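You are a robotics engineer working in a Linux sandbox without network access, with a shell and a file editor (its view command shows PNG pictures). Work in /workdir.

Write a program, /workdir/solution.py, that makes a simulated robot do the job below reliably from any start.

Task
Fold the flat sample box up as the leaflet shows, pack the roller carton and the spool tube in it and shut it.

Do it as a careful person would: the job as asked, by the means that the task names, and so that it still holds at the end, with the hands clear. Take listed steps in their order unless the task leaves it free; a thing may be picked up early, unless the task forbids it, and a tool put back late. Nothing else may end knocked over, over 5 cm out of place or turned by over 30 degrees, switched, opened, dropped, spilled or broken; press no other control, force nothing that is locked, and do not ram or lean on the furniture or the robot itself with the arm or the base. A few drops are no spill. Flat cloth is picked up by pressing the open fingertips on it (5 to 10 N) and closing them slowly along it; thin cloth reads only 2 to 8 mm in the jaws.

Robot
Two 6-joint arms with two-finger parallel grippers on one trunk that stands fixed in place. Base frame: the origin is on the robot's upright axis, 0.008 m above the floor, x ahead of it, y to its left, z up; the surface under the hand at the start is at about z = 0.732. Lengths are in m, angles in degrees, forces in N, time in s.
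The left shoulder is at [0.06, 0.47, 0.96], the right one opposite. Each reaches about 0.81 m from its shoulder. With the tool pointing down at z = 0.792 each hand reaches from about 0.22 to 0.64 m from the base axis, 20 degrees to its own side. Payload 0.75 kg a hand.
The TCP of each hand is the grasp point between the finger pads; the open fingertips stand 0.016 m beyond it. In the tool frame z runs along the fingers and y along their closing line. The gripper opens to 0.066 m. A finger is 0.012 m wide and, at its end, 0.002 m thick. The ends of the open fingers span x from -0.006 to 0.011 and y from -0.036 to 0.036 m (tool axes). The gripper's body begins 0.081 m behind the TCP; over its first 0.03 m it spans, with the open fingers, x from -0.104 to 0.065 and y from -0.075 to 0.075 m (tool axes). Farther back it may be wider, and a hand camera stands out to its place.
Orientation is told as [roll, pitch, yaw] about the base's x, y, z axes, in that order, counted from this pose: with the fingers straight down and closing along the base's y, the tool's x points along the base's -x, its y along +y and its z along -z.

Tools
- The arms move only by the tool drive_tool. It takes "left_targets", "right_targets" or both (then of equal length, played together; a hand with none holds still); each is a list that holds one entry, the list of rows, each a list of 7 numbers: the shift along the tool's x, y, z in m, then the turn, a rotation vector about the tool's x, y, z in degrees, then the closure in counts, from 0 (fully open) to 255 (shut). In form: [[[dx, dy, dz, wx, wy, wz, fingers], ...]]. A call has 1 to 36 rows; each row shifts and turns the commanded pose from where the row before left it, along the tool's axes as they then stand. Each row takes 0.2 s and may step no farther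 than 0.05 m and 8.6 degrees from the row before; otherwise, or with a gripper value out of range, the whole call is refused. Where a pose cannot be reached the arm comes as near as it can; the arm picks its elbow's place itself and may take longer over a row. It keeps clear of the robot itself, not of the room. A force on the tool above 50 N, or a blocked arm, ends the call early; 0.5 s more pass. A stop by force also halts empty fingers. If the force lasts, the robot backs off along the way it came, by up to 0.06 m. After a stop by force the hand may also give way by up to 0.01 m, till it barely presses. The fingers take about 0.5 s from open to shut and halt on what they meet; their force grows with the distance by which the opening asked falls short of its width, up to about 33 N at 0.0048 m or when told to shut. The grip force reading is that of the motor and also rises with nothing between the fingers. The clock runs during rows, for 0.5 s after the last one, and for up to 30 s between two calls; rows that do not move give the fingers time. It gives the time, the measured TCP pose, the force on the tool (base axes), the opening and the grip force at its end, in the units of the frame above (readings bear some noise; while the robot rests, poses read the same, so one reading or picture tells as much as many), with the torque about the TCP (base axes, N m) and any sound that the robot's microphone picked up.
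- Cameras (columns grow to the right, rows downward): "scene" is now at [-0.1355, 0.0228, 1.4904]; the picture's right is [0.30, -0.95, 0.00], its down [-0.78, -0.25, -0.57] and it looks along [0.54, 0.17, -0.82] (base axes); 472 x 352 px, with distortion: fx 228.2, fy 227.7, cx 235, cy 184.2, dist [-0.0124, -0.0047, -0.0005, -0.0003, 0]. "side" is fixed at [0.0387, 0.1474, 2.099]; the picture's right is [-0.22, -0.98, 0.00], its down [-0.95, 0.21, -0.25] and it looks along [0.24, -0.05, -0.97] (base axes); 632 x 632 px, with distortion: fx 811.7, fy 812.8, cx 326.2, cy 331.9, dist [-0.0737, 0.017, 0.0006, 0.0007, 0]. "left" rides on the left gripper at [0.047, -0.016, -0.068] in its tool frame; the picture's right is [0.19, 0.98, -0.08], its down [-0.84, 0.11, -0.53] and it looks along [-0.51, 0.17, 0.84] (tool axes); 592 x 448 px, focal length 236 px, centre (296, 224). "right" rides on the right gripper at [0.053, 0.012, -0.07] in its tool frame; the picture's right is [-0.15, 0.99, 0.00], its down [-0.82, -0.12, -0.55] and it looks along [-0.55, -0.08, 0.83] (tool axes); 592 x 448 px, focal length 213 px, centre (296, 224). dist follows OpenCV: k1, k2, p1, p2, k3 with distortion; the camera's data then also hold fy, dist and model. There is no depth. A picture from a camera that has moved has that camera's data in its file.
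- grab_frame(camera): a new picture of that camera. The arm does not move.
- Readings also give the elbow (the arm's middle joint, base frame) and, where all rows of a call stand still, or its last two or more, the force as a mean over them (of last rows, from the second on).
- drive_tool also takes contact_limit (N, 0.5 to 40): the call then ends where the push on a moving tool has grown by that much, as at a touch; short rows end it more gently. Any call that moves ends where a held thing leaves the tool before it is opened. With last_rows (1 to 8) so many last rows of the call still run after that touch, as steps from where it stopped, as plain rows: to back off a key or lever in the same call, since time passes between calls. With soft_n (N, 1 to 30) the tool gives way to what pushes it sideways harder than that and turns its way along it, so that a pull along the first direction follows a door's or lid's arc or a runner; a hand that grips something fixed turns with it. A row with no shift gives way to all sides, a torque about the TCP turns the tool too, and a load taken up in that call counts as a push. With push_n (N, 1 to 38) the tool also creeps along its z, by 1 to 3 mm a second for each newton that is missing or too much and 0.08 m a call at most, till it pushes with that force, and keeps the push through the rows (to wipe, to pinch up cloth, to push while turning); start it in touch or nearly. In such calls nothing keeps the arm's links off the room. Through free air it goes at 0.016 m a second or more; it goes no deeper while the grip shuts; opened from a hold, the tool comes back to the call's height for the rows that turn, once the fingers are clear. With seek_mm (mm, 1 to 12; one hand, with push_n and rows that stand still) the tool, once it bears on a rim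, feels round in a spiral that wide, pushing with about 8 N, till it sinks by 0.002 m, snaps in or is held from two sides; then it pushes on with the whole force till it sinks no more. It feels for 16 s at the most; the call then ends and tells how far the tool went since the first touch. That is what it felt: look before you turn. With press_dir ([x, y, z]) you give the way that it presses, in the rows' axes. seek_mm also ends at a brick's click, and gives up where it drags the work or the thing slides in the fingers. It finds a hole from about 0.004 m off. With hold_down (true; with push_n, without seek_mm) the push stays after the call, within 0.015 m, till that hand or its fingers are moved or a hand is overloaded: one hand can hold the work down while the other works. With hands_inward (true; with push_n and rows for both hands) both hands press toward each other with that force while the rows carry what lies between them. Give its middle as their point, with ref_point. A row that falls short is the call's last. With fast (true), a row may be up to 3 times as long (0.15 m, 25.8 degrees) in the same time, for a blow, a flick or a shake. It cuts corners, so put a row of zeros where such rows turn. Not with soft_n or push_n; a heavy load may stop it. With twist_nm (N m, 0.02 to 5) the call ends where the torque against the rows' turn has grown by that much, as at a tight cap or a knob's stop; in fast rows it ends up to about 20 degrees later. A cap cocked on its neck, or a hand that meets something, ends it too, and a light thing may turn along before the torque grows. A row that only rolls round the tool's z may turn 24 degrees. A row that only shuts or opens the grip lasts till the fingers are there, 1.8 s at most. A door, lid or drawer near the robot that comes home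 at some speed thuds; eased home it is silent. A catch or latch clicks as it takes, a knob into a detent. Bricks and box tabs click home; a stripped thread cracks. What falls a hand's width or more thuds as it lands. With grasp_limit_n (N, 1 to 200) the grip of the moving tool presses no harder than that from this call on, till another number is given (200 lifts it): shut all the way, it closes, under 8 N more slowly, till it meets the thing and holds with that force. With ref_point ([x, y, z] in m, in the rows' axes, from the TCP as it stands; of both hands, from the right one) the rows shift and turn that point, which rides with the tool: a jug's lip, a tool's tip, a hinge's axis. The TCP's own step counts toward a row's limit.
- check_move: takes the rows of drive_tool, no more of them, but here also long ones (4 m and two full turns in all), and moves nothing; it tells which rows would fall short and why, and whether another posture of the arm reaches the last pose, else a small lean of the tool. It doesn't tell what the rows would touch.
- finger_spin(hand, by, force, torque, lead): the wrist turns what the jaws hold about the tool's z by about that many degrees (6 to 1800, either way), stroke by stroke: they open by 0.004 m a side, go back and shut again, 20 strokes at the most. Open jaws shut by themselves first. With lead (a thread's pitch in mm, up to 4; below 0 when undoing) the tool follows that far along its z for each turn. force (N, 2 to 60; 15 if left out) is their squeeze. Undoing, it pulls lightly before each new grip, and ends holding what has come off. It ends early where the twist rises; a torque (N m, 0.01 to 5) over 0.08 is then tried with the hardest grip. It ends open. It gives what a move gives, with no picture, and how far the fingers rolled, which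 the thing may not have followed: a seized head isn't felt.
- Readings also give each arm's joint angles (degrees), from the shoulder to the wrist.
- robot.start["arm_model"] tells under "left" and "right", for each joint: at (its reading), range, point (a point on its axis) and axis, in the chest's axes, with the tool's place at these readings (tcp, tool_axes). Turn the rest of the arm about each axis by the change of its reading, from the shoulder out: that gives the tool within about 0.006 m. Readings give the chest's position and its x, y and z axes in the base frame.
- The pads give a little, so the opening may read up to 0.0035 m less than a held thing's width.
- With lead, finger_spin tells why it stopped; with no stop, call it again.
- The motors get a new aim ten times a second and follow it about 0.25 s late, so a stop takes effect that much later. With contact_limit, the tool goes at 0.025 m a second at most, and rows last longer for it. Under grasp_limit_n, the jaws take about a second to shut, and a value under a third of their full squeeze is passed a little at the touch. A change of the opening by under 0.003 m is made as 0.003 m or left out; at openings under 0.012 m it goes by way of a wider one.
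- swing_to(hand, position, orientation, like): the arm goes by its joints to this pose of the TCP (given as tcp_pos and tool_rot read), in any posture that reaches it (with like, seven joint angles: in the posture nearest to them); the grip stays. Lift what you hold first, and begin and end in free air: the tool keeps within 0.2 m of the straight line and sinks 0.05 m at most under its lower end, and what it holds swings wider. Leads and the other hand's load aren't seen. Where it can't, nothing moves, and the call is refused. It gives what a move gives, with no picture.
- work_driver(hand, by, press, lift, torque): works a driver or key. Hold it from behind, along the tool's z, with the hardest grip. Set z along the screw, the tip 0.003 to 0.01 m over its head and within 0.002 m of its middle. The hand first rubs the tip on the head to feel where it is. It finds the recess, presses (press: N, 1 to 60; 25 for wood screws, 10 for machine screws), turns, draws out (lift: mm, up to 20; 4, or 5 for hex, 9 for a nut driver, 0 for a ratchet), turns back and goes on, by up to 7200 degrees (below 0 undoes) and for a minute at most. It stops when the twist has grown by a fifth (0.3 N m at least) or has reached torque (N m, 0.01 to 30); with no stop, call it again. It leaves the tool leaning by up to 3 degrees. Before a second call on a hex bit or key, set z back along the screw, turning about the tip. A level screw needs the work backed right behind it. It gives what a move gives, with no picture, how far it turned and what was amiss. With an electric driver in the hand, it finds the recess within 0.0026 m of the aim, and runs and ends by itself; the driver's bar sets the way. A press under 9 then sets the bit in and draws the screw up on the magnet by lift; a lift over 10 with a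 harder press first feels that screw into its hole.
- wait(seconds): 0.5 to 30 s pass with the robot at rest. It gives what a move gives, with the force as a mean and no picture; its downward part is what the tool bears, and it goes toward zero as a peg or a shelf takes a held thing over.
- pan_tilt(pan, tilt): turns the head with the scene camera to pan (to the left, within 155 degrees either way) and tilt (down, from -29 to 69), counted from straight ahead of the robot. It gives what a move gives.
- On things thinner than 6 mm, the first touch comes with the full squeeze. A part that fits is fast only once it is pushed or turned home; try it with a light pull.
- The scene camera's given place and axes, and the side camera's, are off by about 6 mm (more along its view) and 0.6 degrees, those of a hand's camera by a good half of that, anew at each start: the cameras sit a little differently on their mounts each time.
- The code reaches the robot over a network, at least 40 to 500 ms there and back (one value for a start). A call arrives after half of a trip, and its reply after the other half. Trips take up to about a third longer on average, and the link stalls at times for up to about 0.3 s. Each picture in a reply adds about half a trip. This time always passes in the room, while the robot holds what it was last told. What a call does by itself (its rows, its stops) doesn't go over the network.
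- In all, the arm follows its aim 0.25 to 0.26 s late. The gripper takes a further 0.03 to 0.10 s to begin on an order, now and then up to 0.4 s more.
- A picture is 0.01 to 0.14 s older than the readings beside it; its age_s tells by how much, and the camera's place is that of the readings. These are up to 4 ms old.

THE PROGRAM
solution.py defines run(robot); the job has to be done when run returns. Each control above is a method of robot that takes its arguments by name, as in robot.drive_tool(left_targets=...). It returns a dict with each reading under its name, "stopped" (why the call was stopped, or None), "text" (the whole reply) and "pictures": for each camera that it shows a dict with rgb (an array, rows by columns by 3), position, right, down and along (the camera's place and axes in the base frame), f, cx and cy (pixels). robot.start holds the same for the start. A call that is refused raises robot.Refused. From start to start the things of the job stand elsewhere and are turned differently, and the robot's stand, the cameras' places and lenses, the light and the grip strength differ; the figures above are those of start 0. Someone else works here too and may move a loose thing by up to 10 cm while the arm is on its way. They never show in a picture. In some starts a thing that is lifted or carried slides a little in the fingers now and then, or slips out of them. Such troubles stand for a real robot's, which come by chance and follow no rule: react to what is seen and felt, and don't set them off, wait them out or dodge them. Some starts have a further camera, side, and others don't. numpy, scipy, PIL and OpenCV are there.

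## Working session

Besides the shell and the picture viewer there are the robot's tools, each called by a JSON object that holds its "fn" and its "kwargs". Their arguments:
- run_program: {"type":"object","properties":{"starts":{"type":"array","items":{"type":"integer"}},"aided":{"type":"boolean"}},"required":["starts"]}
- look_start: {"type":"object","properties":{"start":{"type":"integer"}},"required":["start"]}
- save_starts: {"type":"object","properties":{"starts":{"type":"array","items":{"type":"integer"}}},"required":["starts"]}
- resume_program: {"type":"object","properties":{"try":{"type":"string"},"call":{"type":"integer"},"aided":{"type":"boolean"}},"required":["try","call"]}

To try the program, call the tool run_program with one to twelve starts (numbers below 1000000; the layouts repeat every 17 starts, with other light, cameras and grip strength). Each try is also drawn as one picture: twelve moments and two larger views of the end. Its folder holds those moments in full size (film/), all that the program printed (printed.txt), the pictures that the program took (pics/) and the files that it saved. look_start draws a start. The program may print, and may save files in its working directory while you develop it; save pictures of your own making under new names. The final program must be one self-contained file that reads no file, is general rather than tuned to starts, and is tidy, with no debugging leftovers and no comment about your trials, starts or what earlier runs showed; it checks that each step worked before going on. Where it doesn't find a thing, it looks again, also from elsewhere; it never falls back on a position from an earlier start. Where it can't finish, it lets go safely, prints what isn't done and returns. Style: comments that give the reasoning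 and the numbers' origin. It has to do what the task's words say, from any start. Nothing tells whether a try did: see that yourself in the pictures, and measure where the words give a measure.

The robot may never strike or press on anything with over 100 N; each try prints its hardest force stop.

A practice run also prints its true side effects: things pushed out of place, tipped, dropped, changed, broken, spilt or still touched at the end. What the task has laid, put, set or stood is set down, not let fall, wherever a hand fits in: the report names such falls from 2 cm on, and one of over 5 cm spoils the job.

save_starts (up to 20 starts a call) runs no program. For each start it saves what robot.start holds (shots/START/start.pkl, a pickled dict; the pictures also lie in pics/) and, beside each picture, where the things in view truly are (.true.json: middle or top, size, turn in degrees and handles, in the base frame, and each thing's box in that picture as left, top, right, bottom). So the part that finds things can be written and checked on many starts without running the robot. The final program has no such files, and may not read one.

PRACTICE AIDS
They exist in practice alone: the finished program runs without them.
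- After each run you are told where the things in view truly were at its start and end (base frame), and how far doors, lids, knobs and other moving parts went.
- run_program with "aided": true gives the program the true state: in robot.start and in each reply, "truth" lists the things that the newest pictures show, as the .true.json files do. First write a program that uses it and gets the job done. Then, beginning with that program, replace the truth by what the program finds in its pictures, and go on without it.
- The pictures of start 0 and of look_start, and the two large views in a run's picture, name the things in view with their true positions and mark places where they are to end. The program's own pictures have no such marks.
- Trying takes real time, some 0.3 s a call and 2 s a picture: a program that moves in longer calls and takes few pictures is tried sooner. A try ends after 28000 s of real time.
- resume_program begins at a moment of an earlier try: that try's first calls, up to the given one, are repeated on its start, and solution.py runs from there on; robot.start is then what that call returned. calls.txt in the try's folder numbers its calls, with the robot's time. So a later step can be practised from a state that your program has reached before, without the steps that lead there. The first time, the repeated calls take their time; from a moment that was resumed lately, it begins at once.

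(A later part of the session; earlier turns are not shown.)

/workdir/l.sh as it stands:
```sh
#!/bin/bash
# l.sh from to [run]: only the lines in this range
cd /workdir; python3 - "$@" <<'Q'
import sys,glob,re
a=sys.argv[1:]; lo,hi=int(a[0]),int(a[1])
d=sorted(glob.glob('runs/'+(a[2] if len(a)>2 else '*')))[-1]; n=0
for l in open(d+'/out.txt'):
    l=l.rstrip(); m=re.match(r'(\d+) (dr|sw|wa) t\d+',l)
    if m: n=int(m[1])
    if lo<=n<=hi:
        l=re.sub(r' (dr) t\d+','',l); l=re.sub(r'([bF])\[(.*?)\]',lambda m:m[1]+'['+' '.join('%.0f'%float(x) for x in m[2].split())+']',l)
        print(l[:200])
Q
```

```bash
cd /workdir && ls && cat mk.sh m.sh && wc -l src/*.py dev/*.py && ./m.sh 99 220 061_start58 | cut -c1-220 | head -120
```

```text
__pycache__
cal.pkl
cal2.pkl
ck
ck_old
dev
dry.py
dryall.sh
e1.py
ed.py
fing.pkl
fit0.py
fit1.py
fit2.py
insp.pkl
insp_db.py
insp_show.py
insp_test.py
item_db.py
item_lib.py
item_test.py
items.pkl
items_db.py
items_test.py
l.sh
lib.py
look.pkl
look_db.py
look_test.py
look_test2.py
m.sh
mk.sh
o.sh
pics
plan.py
q.py
runs
shots
show.py
show2.py
solution.py
src
src_032
src_042
src_045
src_046
src_050
src_057
src_058
src_059
src_060
src_061
src_old
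start0
sum.py
t1.py
t10.py
t11.py
t12.py
t13.py
t14.py
t15.py
t16.py
t17.py
t18.py
t19.py
t2.py
t20.py
t21.py
t22.py
t23.py
t24.py
t25.py
t26.py
t27.py
t28.py
t29.py
t3.py
t30.py
t31.py
t32.py
t33.py
t34.py
t35.py
t36.py
t37.py
t38.py
t39.py
t4.py
t5.py
t6.py
t7.py
t8.py
t9.py
tools_show.py
util.py
v
w.sh
#!/bin/bash
cd /workdir; cat src/*.py dev/dbg.py dev/$1.py > solution.py; python3 -m py_compile solution.py
n() { /workdir/l.sh "$@" | grep -v "^   fit" | cut -c1-230; }; n "$@"
   249 src/a_geom.py
   366 src/b_vision.py
   172 src/c_motion.py
   173 src/d_plan.py
   376 src/e_look.py
   577 src/f_fold.py
   353 src/g_pack.py
    52 dev/base.py
   155 dev/dbg.py
   146 dev/dbg_old.py
    19 dev/e1.py
    33 dev/e10.py
    31 dev/e11.py
    12 dev/e12.py
    28 dev/e13.py
    30 dev/e2.py
    28 dev/e20.py
    12 dev/e21.py
    19 dev/e22.py
    33 dev/e3.py
    36 dev/e4.py
    28 dev/e5.py
    16 dev/e6.py
    12 dev/e7.py
     6 dev/e8.py
    13 dev/e9.py
     1 dev/full.py
  2976 total
99 R b[-85 -19 22] e[1.5 4.4 7.5] F[-4 -2 11] w10.0 box [531 -98 737] -5 t0 side-=64
MISHAP 99 the fingers have missed a side @ first_side>raise_side>take_side
100 R b[-87 -47 80] e[-0.9 0.1 -0.3] F[3 3 -2] w33.8 box [541 -100 737] -5 t0 side-=35
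101 sw t244 R b[-92 -51 138] e[-5.3 -3.6 57.4] F[-0 1 -2] w33.8
102 sw t246 R b[-301 -222 238] e[-214.3 -174.3 79.5] F[2 2 1] w33.8
103 R b[-3 -62 212] e[0.4 -1.9 0.5] F[-5 -3 -2] w66.0
106 R b[-11 -113 219] e[0.3 -1.8 -1.7] F[6 4 1] w66.0
109 R b[-38 -90 139] e[-0.4 -0.7 -1.2] F[4 3 -1] w66.0
112 R b[-38 -68 100] e[-0.1 -0.1 -0.7] F[0 0 1] w66.0
115 R b[11 -166 68] e[-0.5 -0.8 -0.3] F[-4 -1 1] w66.0
118 R b[-51 -65 104] e[-0.8 0.4 -2.1] F[3 4 -1] w66.0
121 R b[-323 -232 240] e[0.8 -0.0 -1.6] F[2 2 0] w66.0
122 sw t288 L b[-317 533 255] e[-2.8 0.5 13.0] F[-0 1 -3] w65.5
123 L b[-50 61 93] e[-2.2 -1.9 0.5] F[-4 4 1] w65.5
126 L b[-62 68 95] e[1.4 -1.1 1.4] F[-1 2 1] w65.5
129 L b[-64 50 99] e[-0.6 -1.6 1.4] F[-2 3 1] w65.5
  plan take a side right 0.6 side- 1 -20 30 | reach=8 wrist=12 card=12 2s
132 L b[-314 532 241] e[0.3 0.2 -1.8] F[3 -0 0] w65.5
133 R b[-106 -23 60] e[0.0 -0.3 0.1] F[-2 -2 1] w60.0
135 R b[-106 -24 3] e[0.1 -1.1 0.6] F[-2 -2 2] w60.0
136 R b[-82 -19 22] e[4.2 3.6 7.6] F[-2 -1 7] w3.7 box [550 -100 737] -7 t0 side-=81
137 R b[-74 -22 17] e[3.6 1.3 6.2] F[-4 -2 7] w2.0 box [540 -98 737] -5 t0 side-=128
138 wa t340
139 R b[-84 -20 22] e[3.0 3.1 7.8] F[4 4 3] w2.0 box [545 -96 737] -5 t0 side-=89
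140 R b[-217 21 23] e[7.6 2.9 8.6] F[-1 -3 13] w2.0 box [415 -40 737] -2 t0
141 R b[-95 -49 56] e[-0.4 1.1 -1.4] F[2 3 -3] w45.2  side-=75
142 R b[-84 -44 193] e[-0.2 0.8 -1.8] F[-0 -0 -2] w60.2
143 R b[-66 -50 202] e[-0.7 0.4 1.0] F[0 0 1] w66.0
146 wa t364
CHECKPOINT 3 061_start58 146 t364
STEP 3 fold up the second side
147 R b[27 -93 102] e[0.4 0.7 0.4] F[-4 -3 0] w66.0
150 R b[-10 -56 105] e[1.0 -0.1 -1.5] F[4 5 -1] w66.0
153 R b[-205 -271 240] e[0.7 0.2 -2.4] F[1 2 0] w66.0
154 L b[4 84 98] e[-2.0 -0.5 1.1] F[-4 3 0] w65.5
157 L b[-8 30 106] e[-0.2 0.4 -0.2] F[-3 4 0] w65.5
  plan take a side left 0.6 side- 1 0 -10 | deck=13 1s
160 L b[-95 -4 66] e[-2.2 -0.8 -1.7] F[4 -6 -1] w34.0
162 L b[-95 -3 13] e[-2.8 0.6 -0.4] F[-1 1 1] w34.0
163 L b[-90 -4 18] e[-3.1 -0.6 0.9] F[-3 5 1] w2.0 box [412 -40 740] -2 t1 side-=88
164 L b[-148 17 13] e[-1.0 1.9 -3.3] F[0 0 -0] w2.0 box [356 -14 738] -1 t0
165 L b[-87 4 64] e[-1.4 0.9 -1.3] F[2 -4 -2] w40.0  side-=75
166 L b[-59 14 202] e[-1.1 1.6 -1.0] F[2 -4 -0] w64.0
  plan take a side left 0.3 side- -1 20 -20 | deck=-11 4s
  plan lever up a side right 40 side+ -1 50 0 | reach=13 0s
169 L b[-85 472 243] e[-1.1 0.1 -0.6] F[3 -0 1] w64.0
170 R b[106 -43 18] e[0.4 3.2 0.4] F[-5 -5 0] w66.0
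172 R b[105 -45 -0] e[-0.7 1.7 0.5] F[-9 -8 11] w65.0
173 R b[106 -45 -0] e[2.2 1.2 0.3] F[8 8 2] w61.5
174 R b[104 -47 0] e[0.3 -0.6 -0.2] F[5 5 16] w60.5
175 R b[103 -48 2] e[-0.0 -0.9 -1.0] F[10 8 30] w58.0  side+=6
176 R b[103 -48 5] e[-0.5 -1.5 -0.7] F[9 8 30] w57.8  side+=11
177 R b[101 -49 7] e[-1.6 -2.6 -1.3] F[9 8 33] w57.3  side+=18
178 R b[100 -49 10] e[-1.4 -2.7 -0.9] F[9 8 32] w56.8 box [353 -15 737] -2 t0 side+=24
179 R b[93 -49 19] e[-2.4 -2.6 -0.0] F[4 4 18] w53.2  side+=49
180 R b[102 -48 10] e[0.9 -1.2 -1.3] F[0 -0 11] w48.0 box [350 -15 737] -1 t0 side+=23
181 R b[107 -46 17] e[0.8 1.1 0.7] F[-2 -2 1] w66.0 box [345 -15 737] -1 t0
182 R b[94 -47 64] e[0.7 -0.4 -0.6] F[4 4 -3] w66.0
183 R b[6 -51 206] e[-1.0 -0.1 -1.9] F[3 4 -1] w66.0
  plan lever up a side right 40 side+ -1 25 10 |  0s
186 R b[105 -21 39] e[-0.1 1.0 0.9] F[-4 -4 1] w66.0
188 R b[106 -21 2] e[-0.0 1.0 0.9] F[-6 -5 10] w64.8
189 R b[106 -22 2] e[3.6 -0.8 0.5] F[7 7 2] w57.5
190 R b[103 -25 2] e[0.7 -3.6 -0.2] F[4 6 17] w56.5 box [341 -18 737] -1 t0
191 R b[100 -25 4] e[-1.5 -3.3 -0.8] F[6 8 31] w49.3  side+=29
192 R b[100 -25 5] e[-1.4 -3.5 -1.3] F[8 10 31] w49.0  side+=33
193 R b[98 -26 8] e[-2.2 -4.1 -1.3] F[9 9 31] w48.3  side+=40
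194 R b[97 -27 10] e[-2.3 -4.9 -1.9] F[8 8 32] w45.7  side+=46
195 R b[92 -26 17] e[-1.3 -4.0 -2.0] F[1 1 21] w42.3  side+=68
196 R b[99 -24 10] e[0.3 -2.6 -1.6] F[-3 -5 12] w42.5  side+=46
197 R b[106 -20 18] e[0.3 1.7 0.8] F[-3 -4 1] w65.5 box [331 -19 737] 0 t0 side+=36
198 R b[95 -31 64] e[1.8 -0.4 -1.0] F[4 4 -1] w65.5
199 R b[8 -50 208] e[-0.4 0.8 -0.6] F[1 1 -2] w65.5
  plan take a side right 1 side- -1 -20 0 | deck=-38 4s
MISHAP 201 there is no room to take a side @ second_side>raise_side>take_side>choose
202 R b[25 -62 275] e[-1.1 0.6 -1.8] F[-1 2 -2] w65.5
203 sw t516 R b[25 -63 288] e[-1.5 -0.8 11.9] F[-3 -3 -2] w65.5
204 sw t519 R b[-134 -282 240] e[-160.8 -219.4 -56.3] F[2 2 1] w65.5
205 R b[7 -71 209] e[-0.6 0.2 0.6] F[-2 -3 -0] w65.5
208 R b[25 -95 102] e[0.0 0.3 0.1] F[1 1 1] w65.5
211 R b[-7 -58 106] e[0.5 0.5 -0.6] F[3 4 -1] w65.5
214 R b[-134 -282 242] e[0.7 -0.8 -1.0] F[2 2 0] w65.5
215 L b[22 64 103] e[-1.7 0.5 1.2] F[-3 4 -0] w64.0
218 L b[-7 32 105] e[-1.2 0.7 -1.0] F[2 -5 -1] w64.0
  plan take a side right 1 side- -1 -20 0 | deck=-37 4s
MISHAP 220 there is no room to take a side @ second_side>raise_side>take_side>choose
EXC ^^^^^^^^^
SystemError: mishap
```

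```bash
cd /workdir && cat src/f_fold.py
```

```text
# ---------------------------------------------------------------- folding

SIDES = ((1, "+"), (-1, "-"))
FLIPS = (1, -1)          # the two ways round in which a hand can take the same hold
KEEPS = 0.58             # the share of a bend that a crease keeps, when it is held for some seconds
# How far ahead the box lies: the far side is in reach only when the box is near, and the hand
# clears the robot's deck at the near side only when the box is far.
NEAR, MIDWAY, FAR = 0.32, 0.355, 0.385
OVERBEND = 130           # degrees, so that a side stays at about 75
EAR_BEND = 145           # an ear must stay near square, or its lower corner catches on the wall
WING_BEND = 126          # a wing must stay short of square, as its spring holds the lid shut


def press(newtons):
    return (0, 0, -newtons)


def carried(pose, here, there):
    """The pose of a hand that goes with the box from one place to another."""
    turn = rz(there[2] - here[2])
    return Pose([*there[:2], 0] + turn @ (pose.tip - [*here[:2], 0]), turn @ pose.axes, pose.opening, turn @ pose.push)


class Folder(Surveyor):
    """The leaflet's steps. Each goes by the crease angles as last seen, so it can be tried again."""

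    def __init__(self, robot):
        super().__init__(robot)
        self.aside, self.slips, self.misses, self.overbent = 0.0, 0, 0, []

    def require(self, **least):
        for crease, degrees in least.items():
            if self.est.angle(crease) < degrees:
                raise Stuck(f"the {crease} stays at {self.est.angle(crease):.0f} degrees")

    def rolled(self):
        return self.est.angle("top") + self.est.angle("inner")

    def shape(self, place=None, **degrees):
        """The panels' frames as they are, but for these creases and, if given, the box's place."""
        angles = {**self.est.angles(), **{c: a * DEG for c, a in degrees.items()}}
        x, y, yaw = self.place() if place is None else place
        return folded(angles, np.array([x, y, self.bench() + CARD / 2]), rz(yaw))

    def raised_sides(self):
        """Those that are steep enough for a finger to get under them."""
        return [side for side in ("side+", "side-") if self.est.angle(side) > 27]

    def station(self, x, yaw=0):
        """Where the box is worked on: between the shoulders, this far ahead."""
        return np.array([x, self.aside, yaw * DEG])

    def choose_station(self):
        """Square before the robot, or as little aside as keeps the blank 20 mm off the leaflet."""
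        def room(aside):
            return min(from_solid(self.obstacles["leaflet"], placed(EDGE_POINT, (FAR, aside, 0), self.bench())).min(), 0.02)
        self.aside = max(np.arange(-8, 9) * 0.005, key=lambda aside: room(aside) - abs(aside) / 4)

    def pinch(self, hand, pose):
        self.move(0.05, rest=4, grasp_limit_n=HARD, **{hand: [pose, pose.but(opening=SHUT)]})
        if not 0.8 * MM < self.est.opening[hand] < CARD + 3 * MM:
            raise Stuck("the fingers have missed the card")

    def slide(self, hand, place):
        """Takes the box, which this hand has by a side, to (x, y, yaw). That side is lifted a
        little, as the soft arm would trail far behind if it pressed the card on the bench."""
        here, pose = self.place(), self.aim(hand).but()
        if not np.allclose(place, here):
            way = [carried(pose, here, at).but(2 * MM * EZ) for at in np.linspace(here, place, 5)]
            self.move(0.06, rest=1, **{hand: way + [carried(pose, here, place)]})
            self.est.x[self.est.at["place"]] = place + self.lag(hand) * [1, 1, 0]
            self.est.loosen_box(2.5 + np.linalg.norm(self.lag(hand)[:2]) / MM)

    def tipped(self, pose, y, degrees, place=None):
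        """The pose of a hand that goes with the box as that tips about a line across it at y (mm)."""
        R, t = self.shape(place)["bottom"]
        turn, pivot = rot(degrees * DEG * R[:, 0]), t + y * MM * R[:, 1]
        return Pose(pivot + turn @ (pose.tip - pivot), turn @ pose.axes, pose.opening)

    def bring(self, place, slack=1.0):
        """Fetches the box to (x, y, yaw) by a side, as nearly as there is room for."""
        for wider in (1, 2, 3):
            if (abs(wrap(place - self.place())) < max(slack, wider) * np.array([0.008, 0.011, 3 * DEG])).all():
                return
            for hand in HANDS:
                if self.aim(hand).push.any():
                    self.withdraw(hand, 0.07)
            angles = {side: self.est.angle(side) for side in self.raised_sides()}
            try:
                hand, _, goal = self.take_side(angles, HANDS, place)
            except Cramped:
                return
            self.slide(hand, goal)
            self.withdraw(hand, opening=0.04)
            for side, angle in angles.items():
                self.est.expect(side, angle, 3)
            self.inspect(hand)

    def best_place(self, x, options, path_of, touched, dislike=None, trouble=0.0, **holds):
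        """Where, near the station x, a step has the most room, and so has a hand that holds the
        box at the pose given for it. The box may stay where it is if that adds less risk than
        the trouble of moving it."""
        here, least = self.place(), 1e9

        def ease(place, start=self.station(x)):
            nonlocal least
            self.est.x[self.est.at["place"]] = place
            card = card_points(self.est.frames())
            gaps = [from_solid(planes, card).min() for planes in self.obstacles.values()]
            gaps.append(0.035 - self.off_bench(card[CARD_PANEL == 0]).max())
            cost = 3 * np.linalg.norm((place - start) * [1, 1, 0.25]) + np.exp(-np.array(gaps) / (6 * MM)).sum()
            cost += sum(self.risk(hand, [(carried(pose, here, place), self.est.frames())], NAMES) for hand, pose in holds.items())
            cost += self.safest(options, path_of, touched, (), dislike, least + trouble + 0.01 - cost)[1]
            least = min(least, cost)
            return -cost
        steps = np.array([0.012, 0.012, 4 * DEG])
        place, best = climb(ease, self.station(x), steps, 1)
        if best < -1:
            # Between the deck and the leaflet, the best place may lie beyond worse ones.
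            around = self.station(x) + np.array(list(itertools.product((-4, -2, 0, 2), (-2.5, 0, 2.5), (-2.5, 0, 2.5)))) * steps
            place, best = climb(ease, max([place, *around], key=ease), steps, 1)
        return here if ease(here, here) > best - trouble else place

    def arrange(self, what, x, options, path_of, touched, dislike=None):
        """Chooses a way of doing a step, after moving the box if that is worth it."""
        options = list(options)
        if self.raised_sides() and self.safest(options, path_of, touched, (), dislike, 0.5)[0] is None:
            self.bring(self.best_place(x, options, path_of, touched, dislike, trouble=0.4))
        return self.choose(what, options, path_of, touched, (), dislike)

    def bear_down(self, hand, pose, newtons):
        self.move(0.05, **{hand: [pose.but(5 * MM * EZ)] + [pose.but(push=press(k * newtons)) for k in (0, 0.3, 0.6, 1)]})

    def lever(self, x, sides):
        """One stroke at a side that lies too flat for a finger to get under it. One finger pins
        the bottom 12 mm from the crease, the other squeezes the side's cut edge, and the hand
        tilts inward, so no net force shoves the light blank."""
        def span(side):
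            return (12 + 48 * math.cos(self.est.angle(side) * DEG)) * MM

        def pose(side, flip, along, lean, tilt, width, height=0, inset=12):
            _, at, out, _ = PANELS[side]
            hinge = np.cross(out, EZ)
            axes = rot(tilt * DEG * hinge) @ rot(lean * DEG * out) @ aimed(-EZ, flip * out)
            height += 1.5 + 5 * abs(math.sin(lean * DEG))
            return on_panel(self.est.frames()["bottom"], at / MM - inset * out + along * hinge + height * EZ, axes, width, -flip)

        def path(_, top, side, *hold):
            return [(pose(side, *hold, tilt, OPEN if tilt < 0 else span(side) - 2 * MM),
                     self.shape(**{side: self.est.angle(side) + max(tilt, 0)})) for tilt in (-3, top / 2, top)]

        def dislike(hand, top, side, flip, along, lean):
            return ((40 - top) / 20 + abs(along) / 500 + abs(lean) / (40 if self.est.angle(side) < 8 else 200)
                    + 0.2 * (hand != self.busy))
        # Tilted by over 40 degrees, the sharp fingertip would dig into the card.
        hand, top, *hold = self.arrange(
            "lever up a side", x, itertools.product(HANDS, (40, 32), sides, FLIPS, (-50, -25, 0, 25, 50), (0, -10, 10, -20, 20)),
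            path, ("bottom", *sides), dislike)
        angle, width = self.est.angle(hold[0]), span(hold[0])
        self.take_turn(hand)
        self.travel(hand, pose(*hold, -3.5, OPEN, 18 + 48 * math.sin(angle * DEG), 14))
        self.look(hand)
        # The pinning finger slides while the jaws close, so it presses hard only after that.
        self.bear_down(hand, pose(*hold, -3.5, OPEN, 0, 14), 10)
        self.move(0.05, rest=2, **{hand: pose(*hold, -3.5, width + MM, 0, 13).but(push=press(10))})
        self.move(0.05, rest=3, **{hand: [pose(*hold, -2, width + MM, 0, 13).but(push=press(n)) for n in (25, 40)]})
        # The edge is lifted by friction, so a stiff crease needs a hard squeeze, and the pin must
        # stand that, short of the 50 N at which the robot stops. Hence the force readings on the way.
        grip, pin = ((15, 33), (21, 39), (26, 42), (19, 42), (30, 43))[self.slips % 5]

        def stroke(tilt, newtons):
            return pose(*hold, tilt, width - (1.5 + 0.1 * tilt) * MM).but(opening=width - 16 * MM, push=press(newtons))
        asked = 40 + (31 - np.clip(self.force[hand][2], 14, 33)) / 0.7
        self.move(0.05, grasp_limit_n=15, **{hand: [stroke(tilt, asked) for tilt in [-2.5] * 7 + [0, 4]]})
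        for share, tilts in ((0.6, (6, 8)), (1, (11, 14)), (1, (17, 20))):
            asked += np.clip(pin - np.linalg.norm(self.force[hand]), -8, 8)
            self.move(0.05, grasp_limit_n=15 + share * (grip - 15), **{hand: [stroke(tilt, asked) for tilt in tilts]})
        # From here on the press adds to the squeeze, and would pull the pin along.
        self.move(0.05, rest=12, grasp_limit_n=0.7 * grip,
                  **{hand: [stroke(tilt, asked - tilt + (45 - pin) / 0.7) for tilt in range(24, top + 1, 4)]})
        # If the jaws have closed as far as they were told, they have slipped off the flat side.
        reached = angle + (14 if angle < 15 and self.est.opening[hand] < width - 13 * MM else top - 5)
        self.move(0.05, **{hand: stroke(20, 14)})
        self.move(0.05, grasp_limit_n=HARD,
                  **{hand: [pose(*hold, 15, opening, height) for opening, height in ((width - 4 * MM, 3), (OPEN, 6))]})
        self.withdraw(hand)
        self.est.expect(hold[0], max(KEEPS * reached, angle), 8)
        self.inspect(hand, 0)
        self.slips += self.est.angle(hold[0]) < angle + 5

    def on_side(self, side, flip, along, lean, angle=90, opening=SHUT, place=None):
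        """A pinch deep down a side; once the back is up, at its rim, above what may lie in the box."""
        _, at, out, _ = PANELS[side]
        height = 38 if self.est.angle("back") > 25 else 16
        return on_panel(self.shape(place, **{side: angle})[side], at / MM + height * out + along * EY,
                        rz(lean * DEG) @ aimed(-out, flip * EZ), opening)

    def take_side(self, sides, hands, goal, bend=90, partners=(), places=(-40, -20, 0, 20, 40), tip=(0, 0), **later):
        """Squeezes a half-raised side upright between the fingers, in a way that leaves room to
        bend it on, to slide the box to the goal, and to tip it or to set later crease angles there. Gives
        the hand, its pose for any angle of the side, and how far it can take the box."""
        def astride(side, *hold):
            outward = 0.024 * math.cos(self.est.angle(side) * DEG)
            return pose(side, *hold, 90, 0.024 + 1.8 * outward).but(
                self.est.box_pose()[1] @ PANELS[side][2] * outward - 0.6 * outward * EZ)

        def path(_, share, side, *hold):
            there = here + share * miss
            stops = [(here, 90), (here, bend), ((here + there) / 2, 90), (there, 90)]
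            return ([(astride(side, *hold), self.shape())]
                    + [(pose(side, *hold, angle, CARD, at), self.shape(at, **{side: angle})) for at, angle in stops]
                    + [(self.tipped(pose(side, *hold, 90, CARD, there), *tip, there), self.shape(there, **{side: 90}, **later))])

        def dislike(hand, share, side, flip, along, lean):
            return 1.5 * (1 - share) + abs(along) / 300 + abs(lean) / 300 + 0.2 * (hand != self.busy)
        pose, here, miss = self.on_side, self.place(), wrap(goal - self.place())
        hand, share, *hold = self.choose(
            "take a side", itertools.product(hands, (1, 0.6, 0.3), sides, FLIPS, places, (0, -10, 10, -20, 20, -30, 30, -45, 45)),
            path, ("bottom", *sides), partners, dislike)
        self.take_turn(hand)
        self.travel(hand, astride(*hold).but((self.bench() + 0.073 - pose(*hold).tip[2]) * EZ))
        self.look(hand)
        self.move(0.05, **{hand: astride(*hold)})
        self.move(0.025, rest=3, **{hand: pose(*hold, 90)})
        self.est.expect(hold[0], 88, 6)
        if not 0.8 * MM < self.est.opening[hand] < 10 * MM:
            raise Stuck("the fingers have missed a side")
        return hand, functools.partial(pose, *hold), here + share * miss

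    def raise_side(self, to_do):
        """Levers up a side, whichever has more room, until it can be pinched and overbent. The
        first is done where the blank lies; from then on it is a handle to move the blank by."""
        for _ in range(12):
            low = [side for side in ("side+", "side-") if self.est.angle(side) < (45 if side in self.overbent else 62)]
            if len(low) < to_do:
                return
            side = max(low, key=self.est.angle)
            x, next_x = (NEAR, FAR) if side == "side+" else (FAR, NEAR)
            if side not in self.raised_sides():
                self.lever(x, [s for s in low if s == side or self.est.angle(side) < 8])
                continue
            hand, pose, goal = self.take_side([side], HANDS, self.station(next_x if len(low) > 1 else MIDWAY), OVERBEND)
            self.move(0.05, **{hand: [pose(110), pose(OVERBEND)]})
            self.call("wait", seconds=7)
            self.overbent.append(side)
            self.move(0.05, **{hand: [pose(110), pose(90)]})
            self.slide(hand, goal)
            self.est.expect(side, KEEPS * OVERBEND, 8)
            self.withdraw(hand, opening=0.045)
            self.inspect(hand)
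        raise Stuck("a side does not stay up")

    def holding_down(self, hand, places, work, x=0):
        """How to stand both open fingertips on the flat card, at one of these places along it,
< truncated lines 257-335 >
...e of the side."""
        place = functools.partial(self.best_place, FAR, options, work, touched, dislike, 0.2)
        _, hold, _ = self.take_side(["side+"], ["right"], place(right=self.on_side("side+", -1, -20, -30)), 90, [last], (-40, -20), tip)
        self.slide("right", place(right=self.aim("right")))
        return hold

    def raise_front(self):
        """The right hand tips the blank by its far side, so that one finger of the left hand gets
        under the inner wall's edge. That finger walks the whole front up, close to the held side."""
        edge, tip = PANELS["inner"][3][:, 1].max() / MM - 2, (-160, 6)

        def shape(wall, roll, tilt):
            return self.shape(front=wall, top=0.6 * roll, inner=0.4 * roll)

        def pose(flip, x, heading, wall, roll, tilt):
            R, t = folded({"front": wall * DEG, "top": 0.6 * roll * DEG, "inner": 0.4 * roll * DEG})["inner"]
            # Until the panel is steeper than the finger, its edge rides on the finger's face.
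            # The tip stays 6 mm over the bench, on which it would jam.
            slope = max(wall + roll, 90 - tilt) * DEG
            rim = R @ [x, edge, -1.5] + t / MM
            point = rim - min(27, (rim[2] - 4.5) / math.sin(slope)) * rx(slope) @ EY
            axes = rz(heading * DEG) @ rx(-tilt * DEG) @ aimed(-EZ, flip * EY)
            # Of the roll's two creases, the one that gives first stays the softer one. That must be
            # the lower one, so the finger pushes near it and drags the wall straight.
            push = R @ ([0, np.interp(roll, (25, 50), (0, 7)), 11] if wall > 90 else [0, min(wall / 15 - 3, 0), min(wall / 8, 3)])
            frame = self.est.frames()["bottom"]
            return on_panel(frame, point, axes, 0.056 if wall < 15 else 0.036, flip).but(push=frame[0] @ push)

        def stages():
            wall, roll = max(self.est.angle("front"), 9), max(self.rolled(), 8)
            later = [(20, 12, 45), (35, 15, 45), (50, 15, 45), (65, 15, 40), (80, 15, 35), (90, 20, 30),
                     (92, 35, 30), (92, 50, 28), (92, 70, 25)]
            return [(wall, roll, 45)] + [(w, max(r, roll), tilt) for w, r, tilt in later if w > wall]

        def work(_, *grip):
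            return [(pose(*grip, *s), shape(*s)) for s in stages()[:1] + stages()[::-3][::-1]]

        def dislike(_, flip, x, heading):
            return (60 - x) / 50 + abs(heading) / 100
        options = list(itertools.product(["left"], FLIPS, (60, 45, 30), (0, -20, 20)))
        touched = ("bottom", "front", "top", "inner", "front ear+", "front ear-")
        hold = self.hold_far_side(options, work, touched, dislike, pose(1, 60, 0, *stages()[-1]), tip)
        _, *grip = self.choose("raise the front wall", options, work, touched, [self.aim("right")], dislike)
        outward = self.est.box_pose()[1][:, 1]
        self.travel("left", pose(*grip, *stages()[0]).but(0.035 * outward + 0.02 * EZ))
        self.look(*HANDS)
        first, *path = [pose(*grip, *s) for s in stages()]
        self.move(0.04, left=first.but(0.035 * outward), right=self.tipped(hold(90), tip[0], tip[1] * (self.est.angle("front") < 9)))
        self.move(0.03, left=first.but())
        self.move(0.03, left=first, right=[hold(92), hold(92).but(push=press(25))])
        for crease, angle in (("front", 50), ("top", 20), ("inner", 6)):
            self.est.expect(crease, angle, 8)
        self.move(0.05, rest=10, left=path, right=[hold(92).but(push=press(25) - [0.5, 0.5, 0] * p.push) for p in path])
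        self.move(0.06, left=[p.but() for p in path[::-1][:7]], right=hold(90).but(push=press(10)))
        self.withdraw("left")
        self.withdraw("right", 0.06, 0.04)
        self.est.expect("side+", KEEPS * OVERBEND, 3)
        self.take_turn("left")
        self.inspect("left", 40)
        self.require(front=30)

    def raise_back(self):
        """The left hand tips the box forward, so that the right one can take the flap by its
        faces. A push would fold the lid's crease, the weaker one. So the flap is pulled up and
        over, and bent back a little: both keep the lid straight."""
        def shape(back, lid, flap):
            return self.shape(back=back, lid=lid, flap=flap)

        def pose(flip, slant, x, back, lid, flap, pull=0):
            frames = shape(back, lid, flap)
            return on_panel(frames["flap"], (x, -280, 0), aimed(rz(slant * DEG) @ EY, flip * EZ),
                            SHUT).but(push=-pull * frames["lid"][0][:, 1])

        def astride(*grip):
            """Where the flap is once the box is tipped. The lid then sags by 3 degrees."""
            back, lid, flap = map(self.est.angle, ("back", "lid", "flap"))
            return self.tipped(pose(*grip, back + tip[1] / 6, lid, flap), *tip).but(opening=0.06)
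        # The flap has to be 0.1 m high for the hand's rail to clear the bench.
        tip = (74, min(self.est.angle("back") * 0.6 + self.est.angle("lid") * 0.45 - 18, 0))
        rise = [(21, 8, -10, 6), (28, 10, -13, 12), (42, 10, -14, 11), (60, 10, -14, 9), (75, 10, -14, 8), (92, 16, -14, 9)]
        fall = [(80, 8, 0, 2), (68, 5, 0, 0), (56, 3, 0, 0)]

        def work(_, *grip):
            return [(p, shape(*rise[0][:3])) for p in (astride(*grip).back(0.045), astride(*grip))] + [
                (pose(*grip, *s), shape(*s[:3])) for s in rise]

        def dislike(_, flip, slant, x):
            return abs(slant) / 200 + abs(x) / 100
        options, touched = list(itertools.product(["right"], FLIPS, (0, -10, -20, -30), (0, -20, -40))), ("lid", "flap")
        goal = self.best_place(FAR, options, work, touched, dislike, 0.1, left=self.on_side("side-", -1, 0, 0))
        _, hold, goal = self.take_side(["side-"], ["left"], goal, places=(0, 20), tip=tip)
        self.slide("left", goal)
        _, *grip = self.choose("raise the back", options, work, touched, (), dislike)
        down = self.holding_down("left", (-10, 10), work("right", *grip), 0.75 * grip[2])
        self.travel("right", astride(*grip).back(0.045))
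        self.look(*HANDS)
        self.move(0.04, rest=2, left=[self.tipped(hold(90), tip[0], k * tip[1]) for k in (0.5, 1)])
        self.move(0.04, right=astride(*grip))
        self.pinch("right", astride(*grip).but(opening=0.02))
        self.withdraw("left", 0.07, 0.03)
        self.travel("left", down().back(0.1))
        rise = [s for s in rise if s[0] > self.est.angle("back")] or rise[-1:]
        self.move(0.06, left=down().back(0.035))
        self.move(0.04, left=down().but(5 * MM * EZ), right=pose(*grip, *rise[0][:3]))
        self.bear_down("left", down(), 33)
        for crease, angle in (("back", 46), ("lid", 6), ("flap", 0)):
            self.est.expect(crease, angle, 8)
        path = [pose(*grip, *s) for s in rise]
        self.move(0.05, right=path, left=[down().but(push=press(33) - [0.5, 0.5, 0] * p.push) for p in path])
        for _, tag in SIDES:
            self.est.expect("back ear" + tag, 87, 4)
        self.call("wait", seconds=20)
        self.move(0.06, right=[pose(*grip, *s) for s in fall], left=down().but(push=press(30)))
        self.withdraw("right", opening=0.03)
        self.take_turn("right")
        self.inspect("right", -100)
        self.require(back=25)

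    def bend_wing(self, s, degrees, stands):
        grips = [(s * 106, y, 90 + s * slant) for slant in (25, 35, 45, 60) for y in (-228, -205)]
        self.bend("right", "wing+" if s > 0 else "wing-", grips, degrees, stands, FAR, (10, 25), 28)

    def fold_wings(self):
        """Wings and flap are bent only a little past square: their spring holds the lid shut."""
        for s, tag in SIDES:
            if self.est.angle("wing" + tag) < KEEPS * WING_BEND - 18:
                self.bend_wing(s, WING_BEND, [{}, {"back": (None, 55)}])
        if self.est.angle("flap") < KEEPS * 93 - 18:
            self.bend("right", "flap", [(1.1 * slant, -280, 90 + slant) for slant in (0, -20, -30, -40, -50)], 93,
                      [{"back": (None, a), "lid": (None, 0)} for a in (50, 45, 40, 35, 30)], FAR, (10, 25), 28)
        self.withdraw("left", 0.08)
        self.bring(np.array([FAR, 0, -5 * DEG]), 2.5)
        self.press_front()

    def on_inner_wall(self, wall, roll, axes, opening, finger, x=0):
        """One fingertip on the outside of the inner wall, 8 mm short of its tab's edge, with the
        front wall at one angle and the two creases above it at another, taken together."""
        R, t = folded({"front": wall * DEG, "top": roll * DEG / 2, "inner": roll * DEG / 2})["inner"]
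        point = R @ [x, 170, -1.5] + t / MM
        push = R[:, 2] * (1.5 + roll / 20) if roll <= 90 else (0, (roll - 90) / 25, -8)
        frame = self.est.frames()["bottom"]
        return on_panel(frame, point, axes, opening, finger).but(push=frame[0] @ push)

    def roll_front(self):
        """While a side leans outward, its ear sticks up and jams the inner wall. So the right
        hand holds the far side upright, and the left one's spare finger pushes the near side in."""
        hand, x = "left", -53 - 4 * min(self.misses, 2)

        def pose(flip, wall, roll, heading, dip, lean, opening):
            """One finger on the inner wall; the other lies toward this heading, and dips."""
            closing = rz(heading * DEG) @ ry(dip * DEG) @ EX
            along = rot(lean * DEG * closing) @ rz(heading * DEG) @ ry(dip * DEG) @ -EZ
            if opening is None:
                opening = (86 + x) / math.cos(dip * DEG) * MM
            return self.on_inner_wall(wall, roll, aimed(along, flip * closing), opening, -flip, x)

        def stages():
            """Up to where the inner wall lies level, 10 mm over the ears; there the side is pushed
            in. Then down, and round till the spare finger stands outside the front wall."""
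            wall, roll = self.est.angle("front"), min(self.rolled(), 120)
            dips = np.arctan(np.array([21.5, 14, 7, 2]) / (86 + x)) / DEG       # that keep it 10 mm down the side
            later = [((wall + 88) / 2, (roll + 60) / 2, 180, 18, 18, OPEN), (88, 60, 180, 24, 15, OPEN),
                     (88, 72, 180, 26, 10, OPEN), (88, 86, 180, dips[0], 10, OPEN), (88, 86, 180, dips[0], 10, None),
                     (88, 103, 180, dips[1], 5, None), (88, 120, 180, dips[2], 0, None), (88, 135, 180, dips[3], 0, None),
                     (88, 135, 180, 0, 0, OPEN), (88, 135, 150, -4, 0, OPEN), (88, 135, 120, -8, 0, OPEN),
                     (88, 135, 90, -12, 0, OPEN), (90, 135, 90, -12, 0, 0.047), (90, 150, 90, -12, 0, 0.039)]
            return [(max(wall - 22, 18), roll - 8, 180, 8, 15, OPEN)] + [(w + r - max(r, roll), max(r, roll), *rest) for w, r, *rest in later]

        def work(_, flip):
            return [(pose(flip, *s), self.shape(front=s[0], top=s[1] / 2, inner=s[1] / 2)) for s in stages()[::2]]
        options = list(itertools.product([hand], FLIPS))
        touched = ("bottom", "front", "top", "inner", "front ear+", "front ear-", "side-")
        hold = self.hold_far_side(options, work, touched, None, pose(1, *stages()[-1]))
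        self.move(0.05, right=hold(89).but(push=press(14)))
        self.est.expect("front", self.est.angle("front") - 3, 9)      # the far ear may have come down on it
        _, flip = self.choose("roll the front wall", options, work, touched, [self.aim("right")])
        outward = self.est.box_pose()[1][:, 1]
        self.travel(hand, pose(flip, *stages()[0]).back(0.025).but(0.012 * outward))
        self.look("scene", "right", hand)
        path = [pose(flip, *s) for s in stages()]
        path[0] = path[0].but(np.interp(self.est.angle("front"), (25, 45), (0.014, 0)) * outward)
        for crease, angle in (("front", 50), ("top", 55), ("inner", max(self.est.angle("inner"), 22))):
            self.est.expect(crease, angle, 8)
        self.move(0.04, rest=2, left=path[:5])
        if self.lag(hand)[2] > 0.009:
            self.misses += 1
            raise Stuck("the spare finger has come down on the near side")
        # Too high, the spare finger would pass over the side; too low, the ears would stay caught.
        level = [p.but(np.clip(-self.lag(hand)[2], -0.008, 0.005) * EZ, push=p.push) for p in path[4:6]]
        self.move(0.04, rest=7, left=level[:1] * 2 + level[1:])
        self.move(0.04, rest=2, left=path[6:])
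        if self.lag(hand)[2] > 0.014:
            raise Stuck("an ear is in the way of the inner wall")
        self.est.expect("inner", 50, 8)
        # The hand leans, so that the squeeze lifts the inner wall's tabs over the bottom to their
        # slots. Each squeeze softens the crease that resists this.
        home = pose(flip, 90, 180, 90, -12, 0, 0.017)
        self.sounds.clear()
        for _ in range(4):
            self.move(0.02, rest=12, grasp_limit_n=HARD, left=home.but(0.012 * EZ, SHUT))
            if self.est.opening[hand] < 2.4 * CARD:          # wall, ear and inner wall make three layers
                self.est.expect("front", 30, 15)
                raise Stuck("the fingers have missed the front wall")
            self.move(0.02, right=hold(91).but(push=press(14)))
            for grip, newtons in ((12, 15), (12, 30), (12, 45), (8, 40), (5, 25)):
                self.move(0.02, rest=3, grasp_limit_n=grip, left=home.but(0.005 * EZ, SHUT, press(newtons)))
                if "".join(self.sounds).count("click") > 1:
                    break
            if "click" in "".join(self.sounds):
                self.set_locked()
                break
            self.move(0.02, rest=4, grasp_limit_n=HARD, left=[home.but(0.008 * EZ, 0.03), pose(flip, 90, 158, 90, -12, 0, 0.033)])
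        self.withdraw(hand, 0.07, 0.03)
        self.withdraw("right", 0.06, 0.03)
        self.take_turn(hand)
        self.inspect(hand, 30)
        self.require(front=80)

    def set_locked(self):
        self.locked = ("front", "top", "inner", "side+", "side-", "front ear+", "front ear-")
        for crease in self.locked:
            self.est.expect(crease, 89.5, 2)

    def lock_front(self):
        if self.est.angle("front") < 36:
            self.raise_front()
        if self.est.angle("front") < 80:
            self.bring(self.station(MIDWAY), 4)
            self.roll_front()
        self.press_front()

    def press_front(self):
        """Presses on the rolled wall's top, so that the tabs are fully home."""
        def pose(_, flip, lean):
            return on_panel(self.est.frames()["bottom"], (0, 70.8, 50), rx(lean * DEG) @ aimed(-EZ, flip * EX), 0.05)
        self.take_turn("left")
        way = self.choose("press the front wall", itertools.product(["left"], FLIPS, (0, -10)),
                          lambda *way: [(pose(*way), self.shape())], NAMES, dislike=lambda _, flip, lean: -lean / 50)
        self.travel("left", pose(*way).but(0.03 * EZ))
        self.look("left")
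        self.move(0.03, rest=10, left=[pose(*way).but(push=press(newtons)) for newtons in (0, 15, 35)])
        self.withdraw("left")
        self.set_locked()
```

```bash
cd /workdir && sed -n 255,337p src/f_fold.py
```

```text
    def holding_down(self, hand, places, work, x=0):
        """How to stand both open fingertips on the flat card, at one of these places along it,
        clear of the other hand's work. Gives a function for that pose."""
        def pose(y, yaw, lean):
            return on_panel(self.est.frames()["bottom"], (x, y, 1.5 + 5 * abs(math.sin(lean * DEG))),
                            rz(yaw * DEG) @ ry(lean * DEG) @ DOWN, 0.04)
        flat = [n for n in NAMES if all(frames[n][0][2, 2] > 0.98 for _, frames in work)]
        work = [work[0], work[len(work) // 2], work[-1]]
        _, *hold = self.choose(
            "hold the box down", itertools.product([hand], places, range(0, 360, 15), (0, -15, 15, -25, 25, -35, 35)),
            lambda _, *hold: [(pose(*hold), frames) for _, frames in work], flat, [p for p, _ in work],
            lambda _, y, yaw, lean: abs(lean) / 300 + places.index(y) / 10)
        return functools.partial(pose, *hold)

    def bend(self, hand, panel, grips, degrees, stands, x, places, newtons):
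        """Pinches a free panel by its faces and turns it about its crease. Each grip is a point
        of the flat blank (mm) and the heading in which the fingers come to it. To gain room,
        the hand may also move a crease below: a stand gives its first and last angle."""
        def shape(stand, share):
            spans = {**stand, panel: (None, degrees)}
            return self.shape(**{c: b + (1 - share) * ((a or self.est.angle(c)) - b) for c, (a, b) in spans.items()})

        def pose(flip, grip, frames, opening=SHUT):
            """A light pull along the lid keeps that straight."""
            return on_panel(frames[panel], (*grip[:2], 0), aimed(rz(grip[2] * DEG) @ EX, flip * EZ),
                            opening).but(push=-4 * hangs_on(panel, "lid") * frames["lid"][0][:, 1])

        def astride(flip, grip, stand, back):
            axes = pose(flip, grip, shape(stand, 0)).axes
            return Pose(pose(flip, grip, self.shape()).tip - back * axes[:, 2], axes, 0.03)

        def path(_, flip, grip, stand):
            shapes = [shape(stand, share) for share in np.linspace(0, 1, 6)]
            return [(astride(flip, grip, stand, 0.04), self.shape())] + [(pose(flip, grip, s, CARD), s) for s in shapes]

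        def dislike(_, flip, grip, stand):
            return 0.18 * stands.index(stand)
        options, holder = list(itertools.product([hand], FLIPS, grips, stands)), other(hand)
        way = self.arrange("bend the " + panel, x, options, path, (panel,), dislike)
        if self.aim(holder).push.any():
            bearable = self.risk(hand, path(*way), (panel,)) + dislike(*way) + 0.35
            if self.safest(options, path, (panel,), [self.aim(holder)], dislike, bearable)[0] is None:
                self.withdraw(holder, 0.07)
        if not self.aim(holder).push.any():
            down = self.holding_down(holder, places, path(*way))
            self.take_turn(holder)
            self.travel(holder, down().back(0.06))
            self.look(holder)
            self.bear_down(holder, down(), newtons)
        _, *hold, stand = self.choose("bend the " + panel, options, path, (panel,), [self.aim(holder)], dislike)
        self.travel(hand, astride(*hold, stand, 0.04))
        self.look(hand)
        self.move(0.05, **{hand: astride(*hold, stand, 0)})
        self.pinch(hand, pose(*hold, shape(stand, 0)).but())
        self.move(0.06, **{hand: [pose(*hold, shape(stand, share)) for share in np.linspace(0, 1, 13)[1:]]})
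        # A crease that is bent back comes forward again by 12 degrees at most.
        eased = {c: (b, a or np.clip(self.est.angle(c), KEEPS * b, b + 12)) for c, (a, b) in stand.items()}
        eased[panel] = (degrees, max(KEEPS * degrees + 3, self.est.angle(panel)))
        for crease, (_, rest) in eased.items():
            if "side" not in crease:
                self.est.expect(crease, rest - 2, 8 if crease == panel else 5)
        self.call("wait", seconds=6)
        self.move(0.06, **{hand: [pose(*hold, self.shape(**{c: a + k * (b - a) for c, (a, b) in eased.items()}))
                                  for k in np.linspace(0.2, 1, 5)]})
        self.withdraw(hand, opening=0.024)
        self.inspect(hand, 0.6 * PANELS[panel][1][1] / MM)
        self.require(**{panel: KEEPS * degrees - 18})

    def fold_ears(self, end):
        hand, way, places = ("left", 1, (-190, -220)) if end == "front" else ("right", -1, (150, 140))
        self.bring(self.station(MIDWAY), 3)
        for s, tag in SIDES:
            grips = [(s * 116, way * 105, (s > 0) * 180 + s * way * slant) for slant in (-10, 0, 15, 30)]
            stands = [{}, {"side" + tag: (85, 85)}, {"side" + tag: (95, 88)}]
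            if self.est.angle(end + " ear" + tag) < KEEPS * EAR_BEND - 18:
                self.bend(hand, end + " ear" + tag, grips, EAR_BEND, stands, MIDWAY, places, 12)
        self.withdraw(other(hand))

    def hold_far_side(self, options, work, touched, dislike, last, tip=(0, 0)):
        """The right hand takes the box to where the left one's work has room, and keeps clear of
        that work's last pose. Gives its pose for any angle of the side."""
        place = functools.partial(self.best_place, FAR, options, work, touched, dislike, 0.2)
        _, hold, _ = self.take_side(["side+"], ["right"], place(right=self.on_side("side+", -1, -20, -30)), 90, [last], (-40, -20), tip)
```

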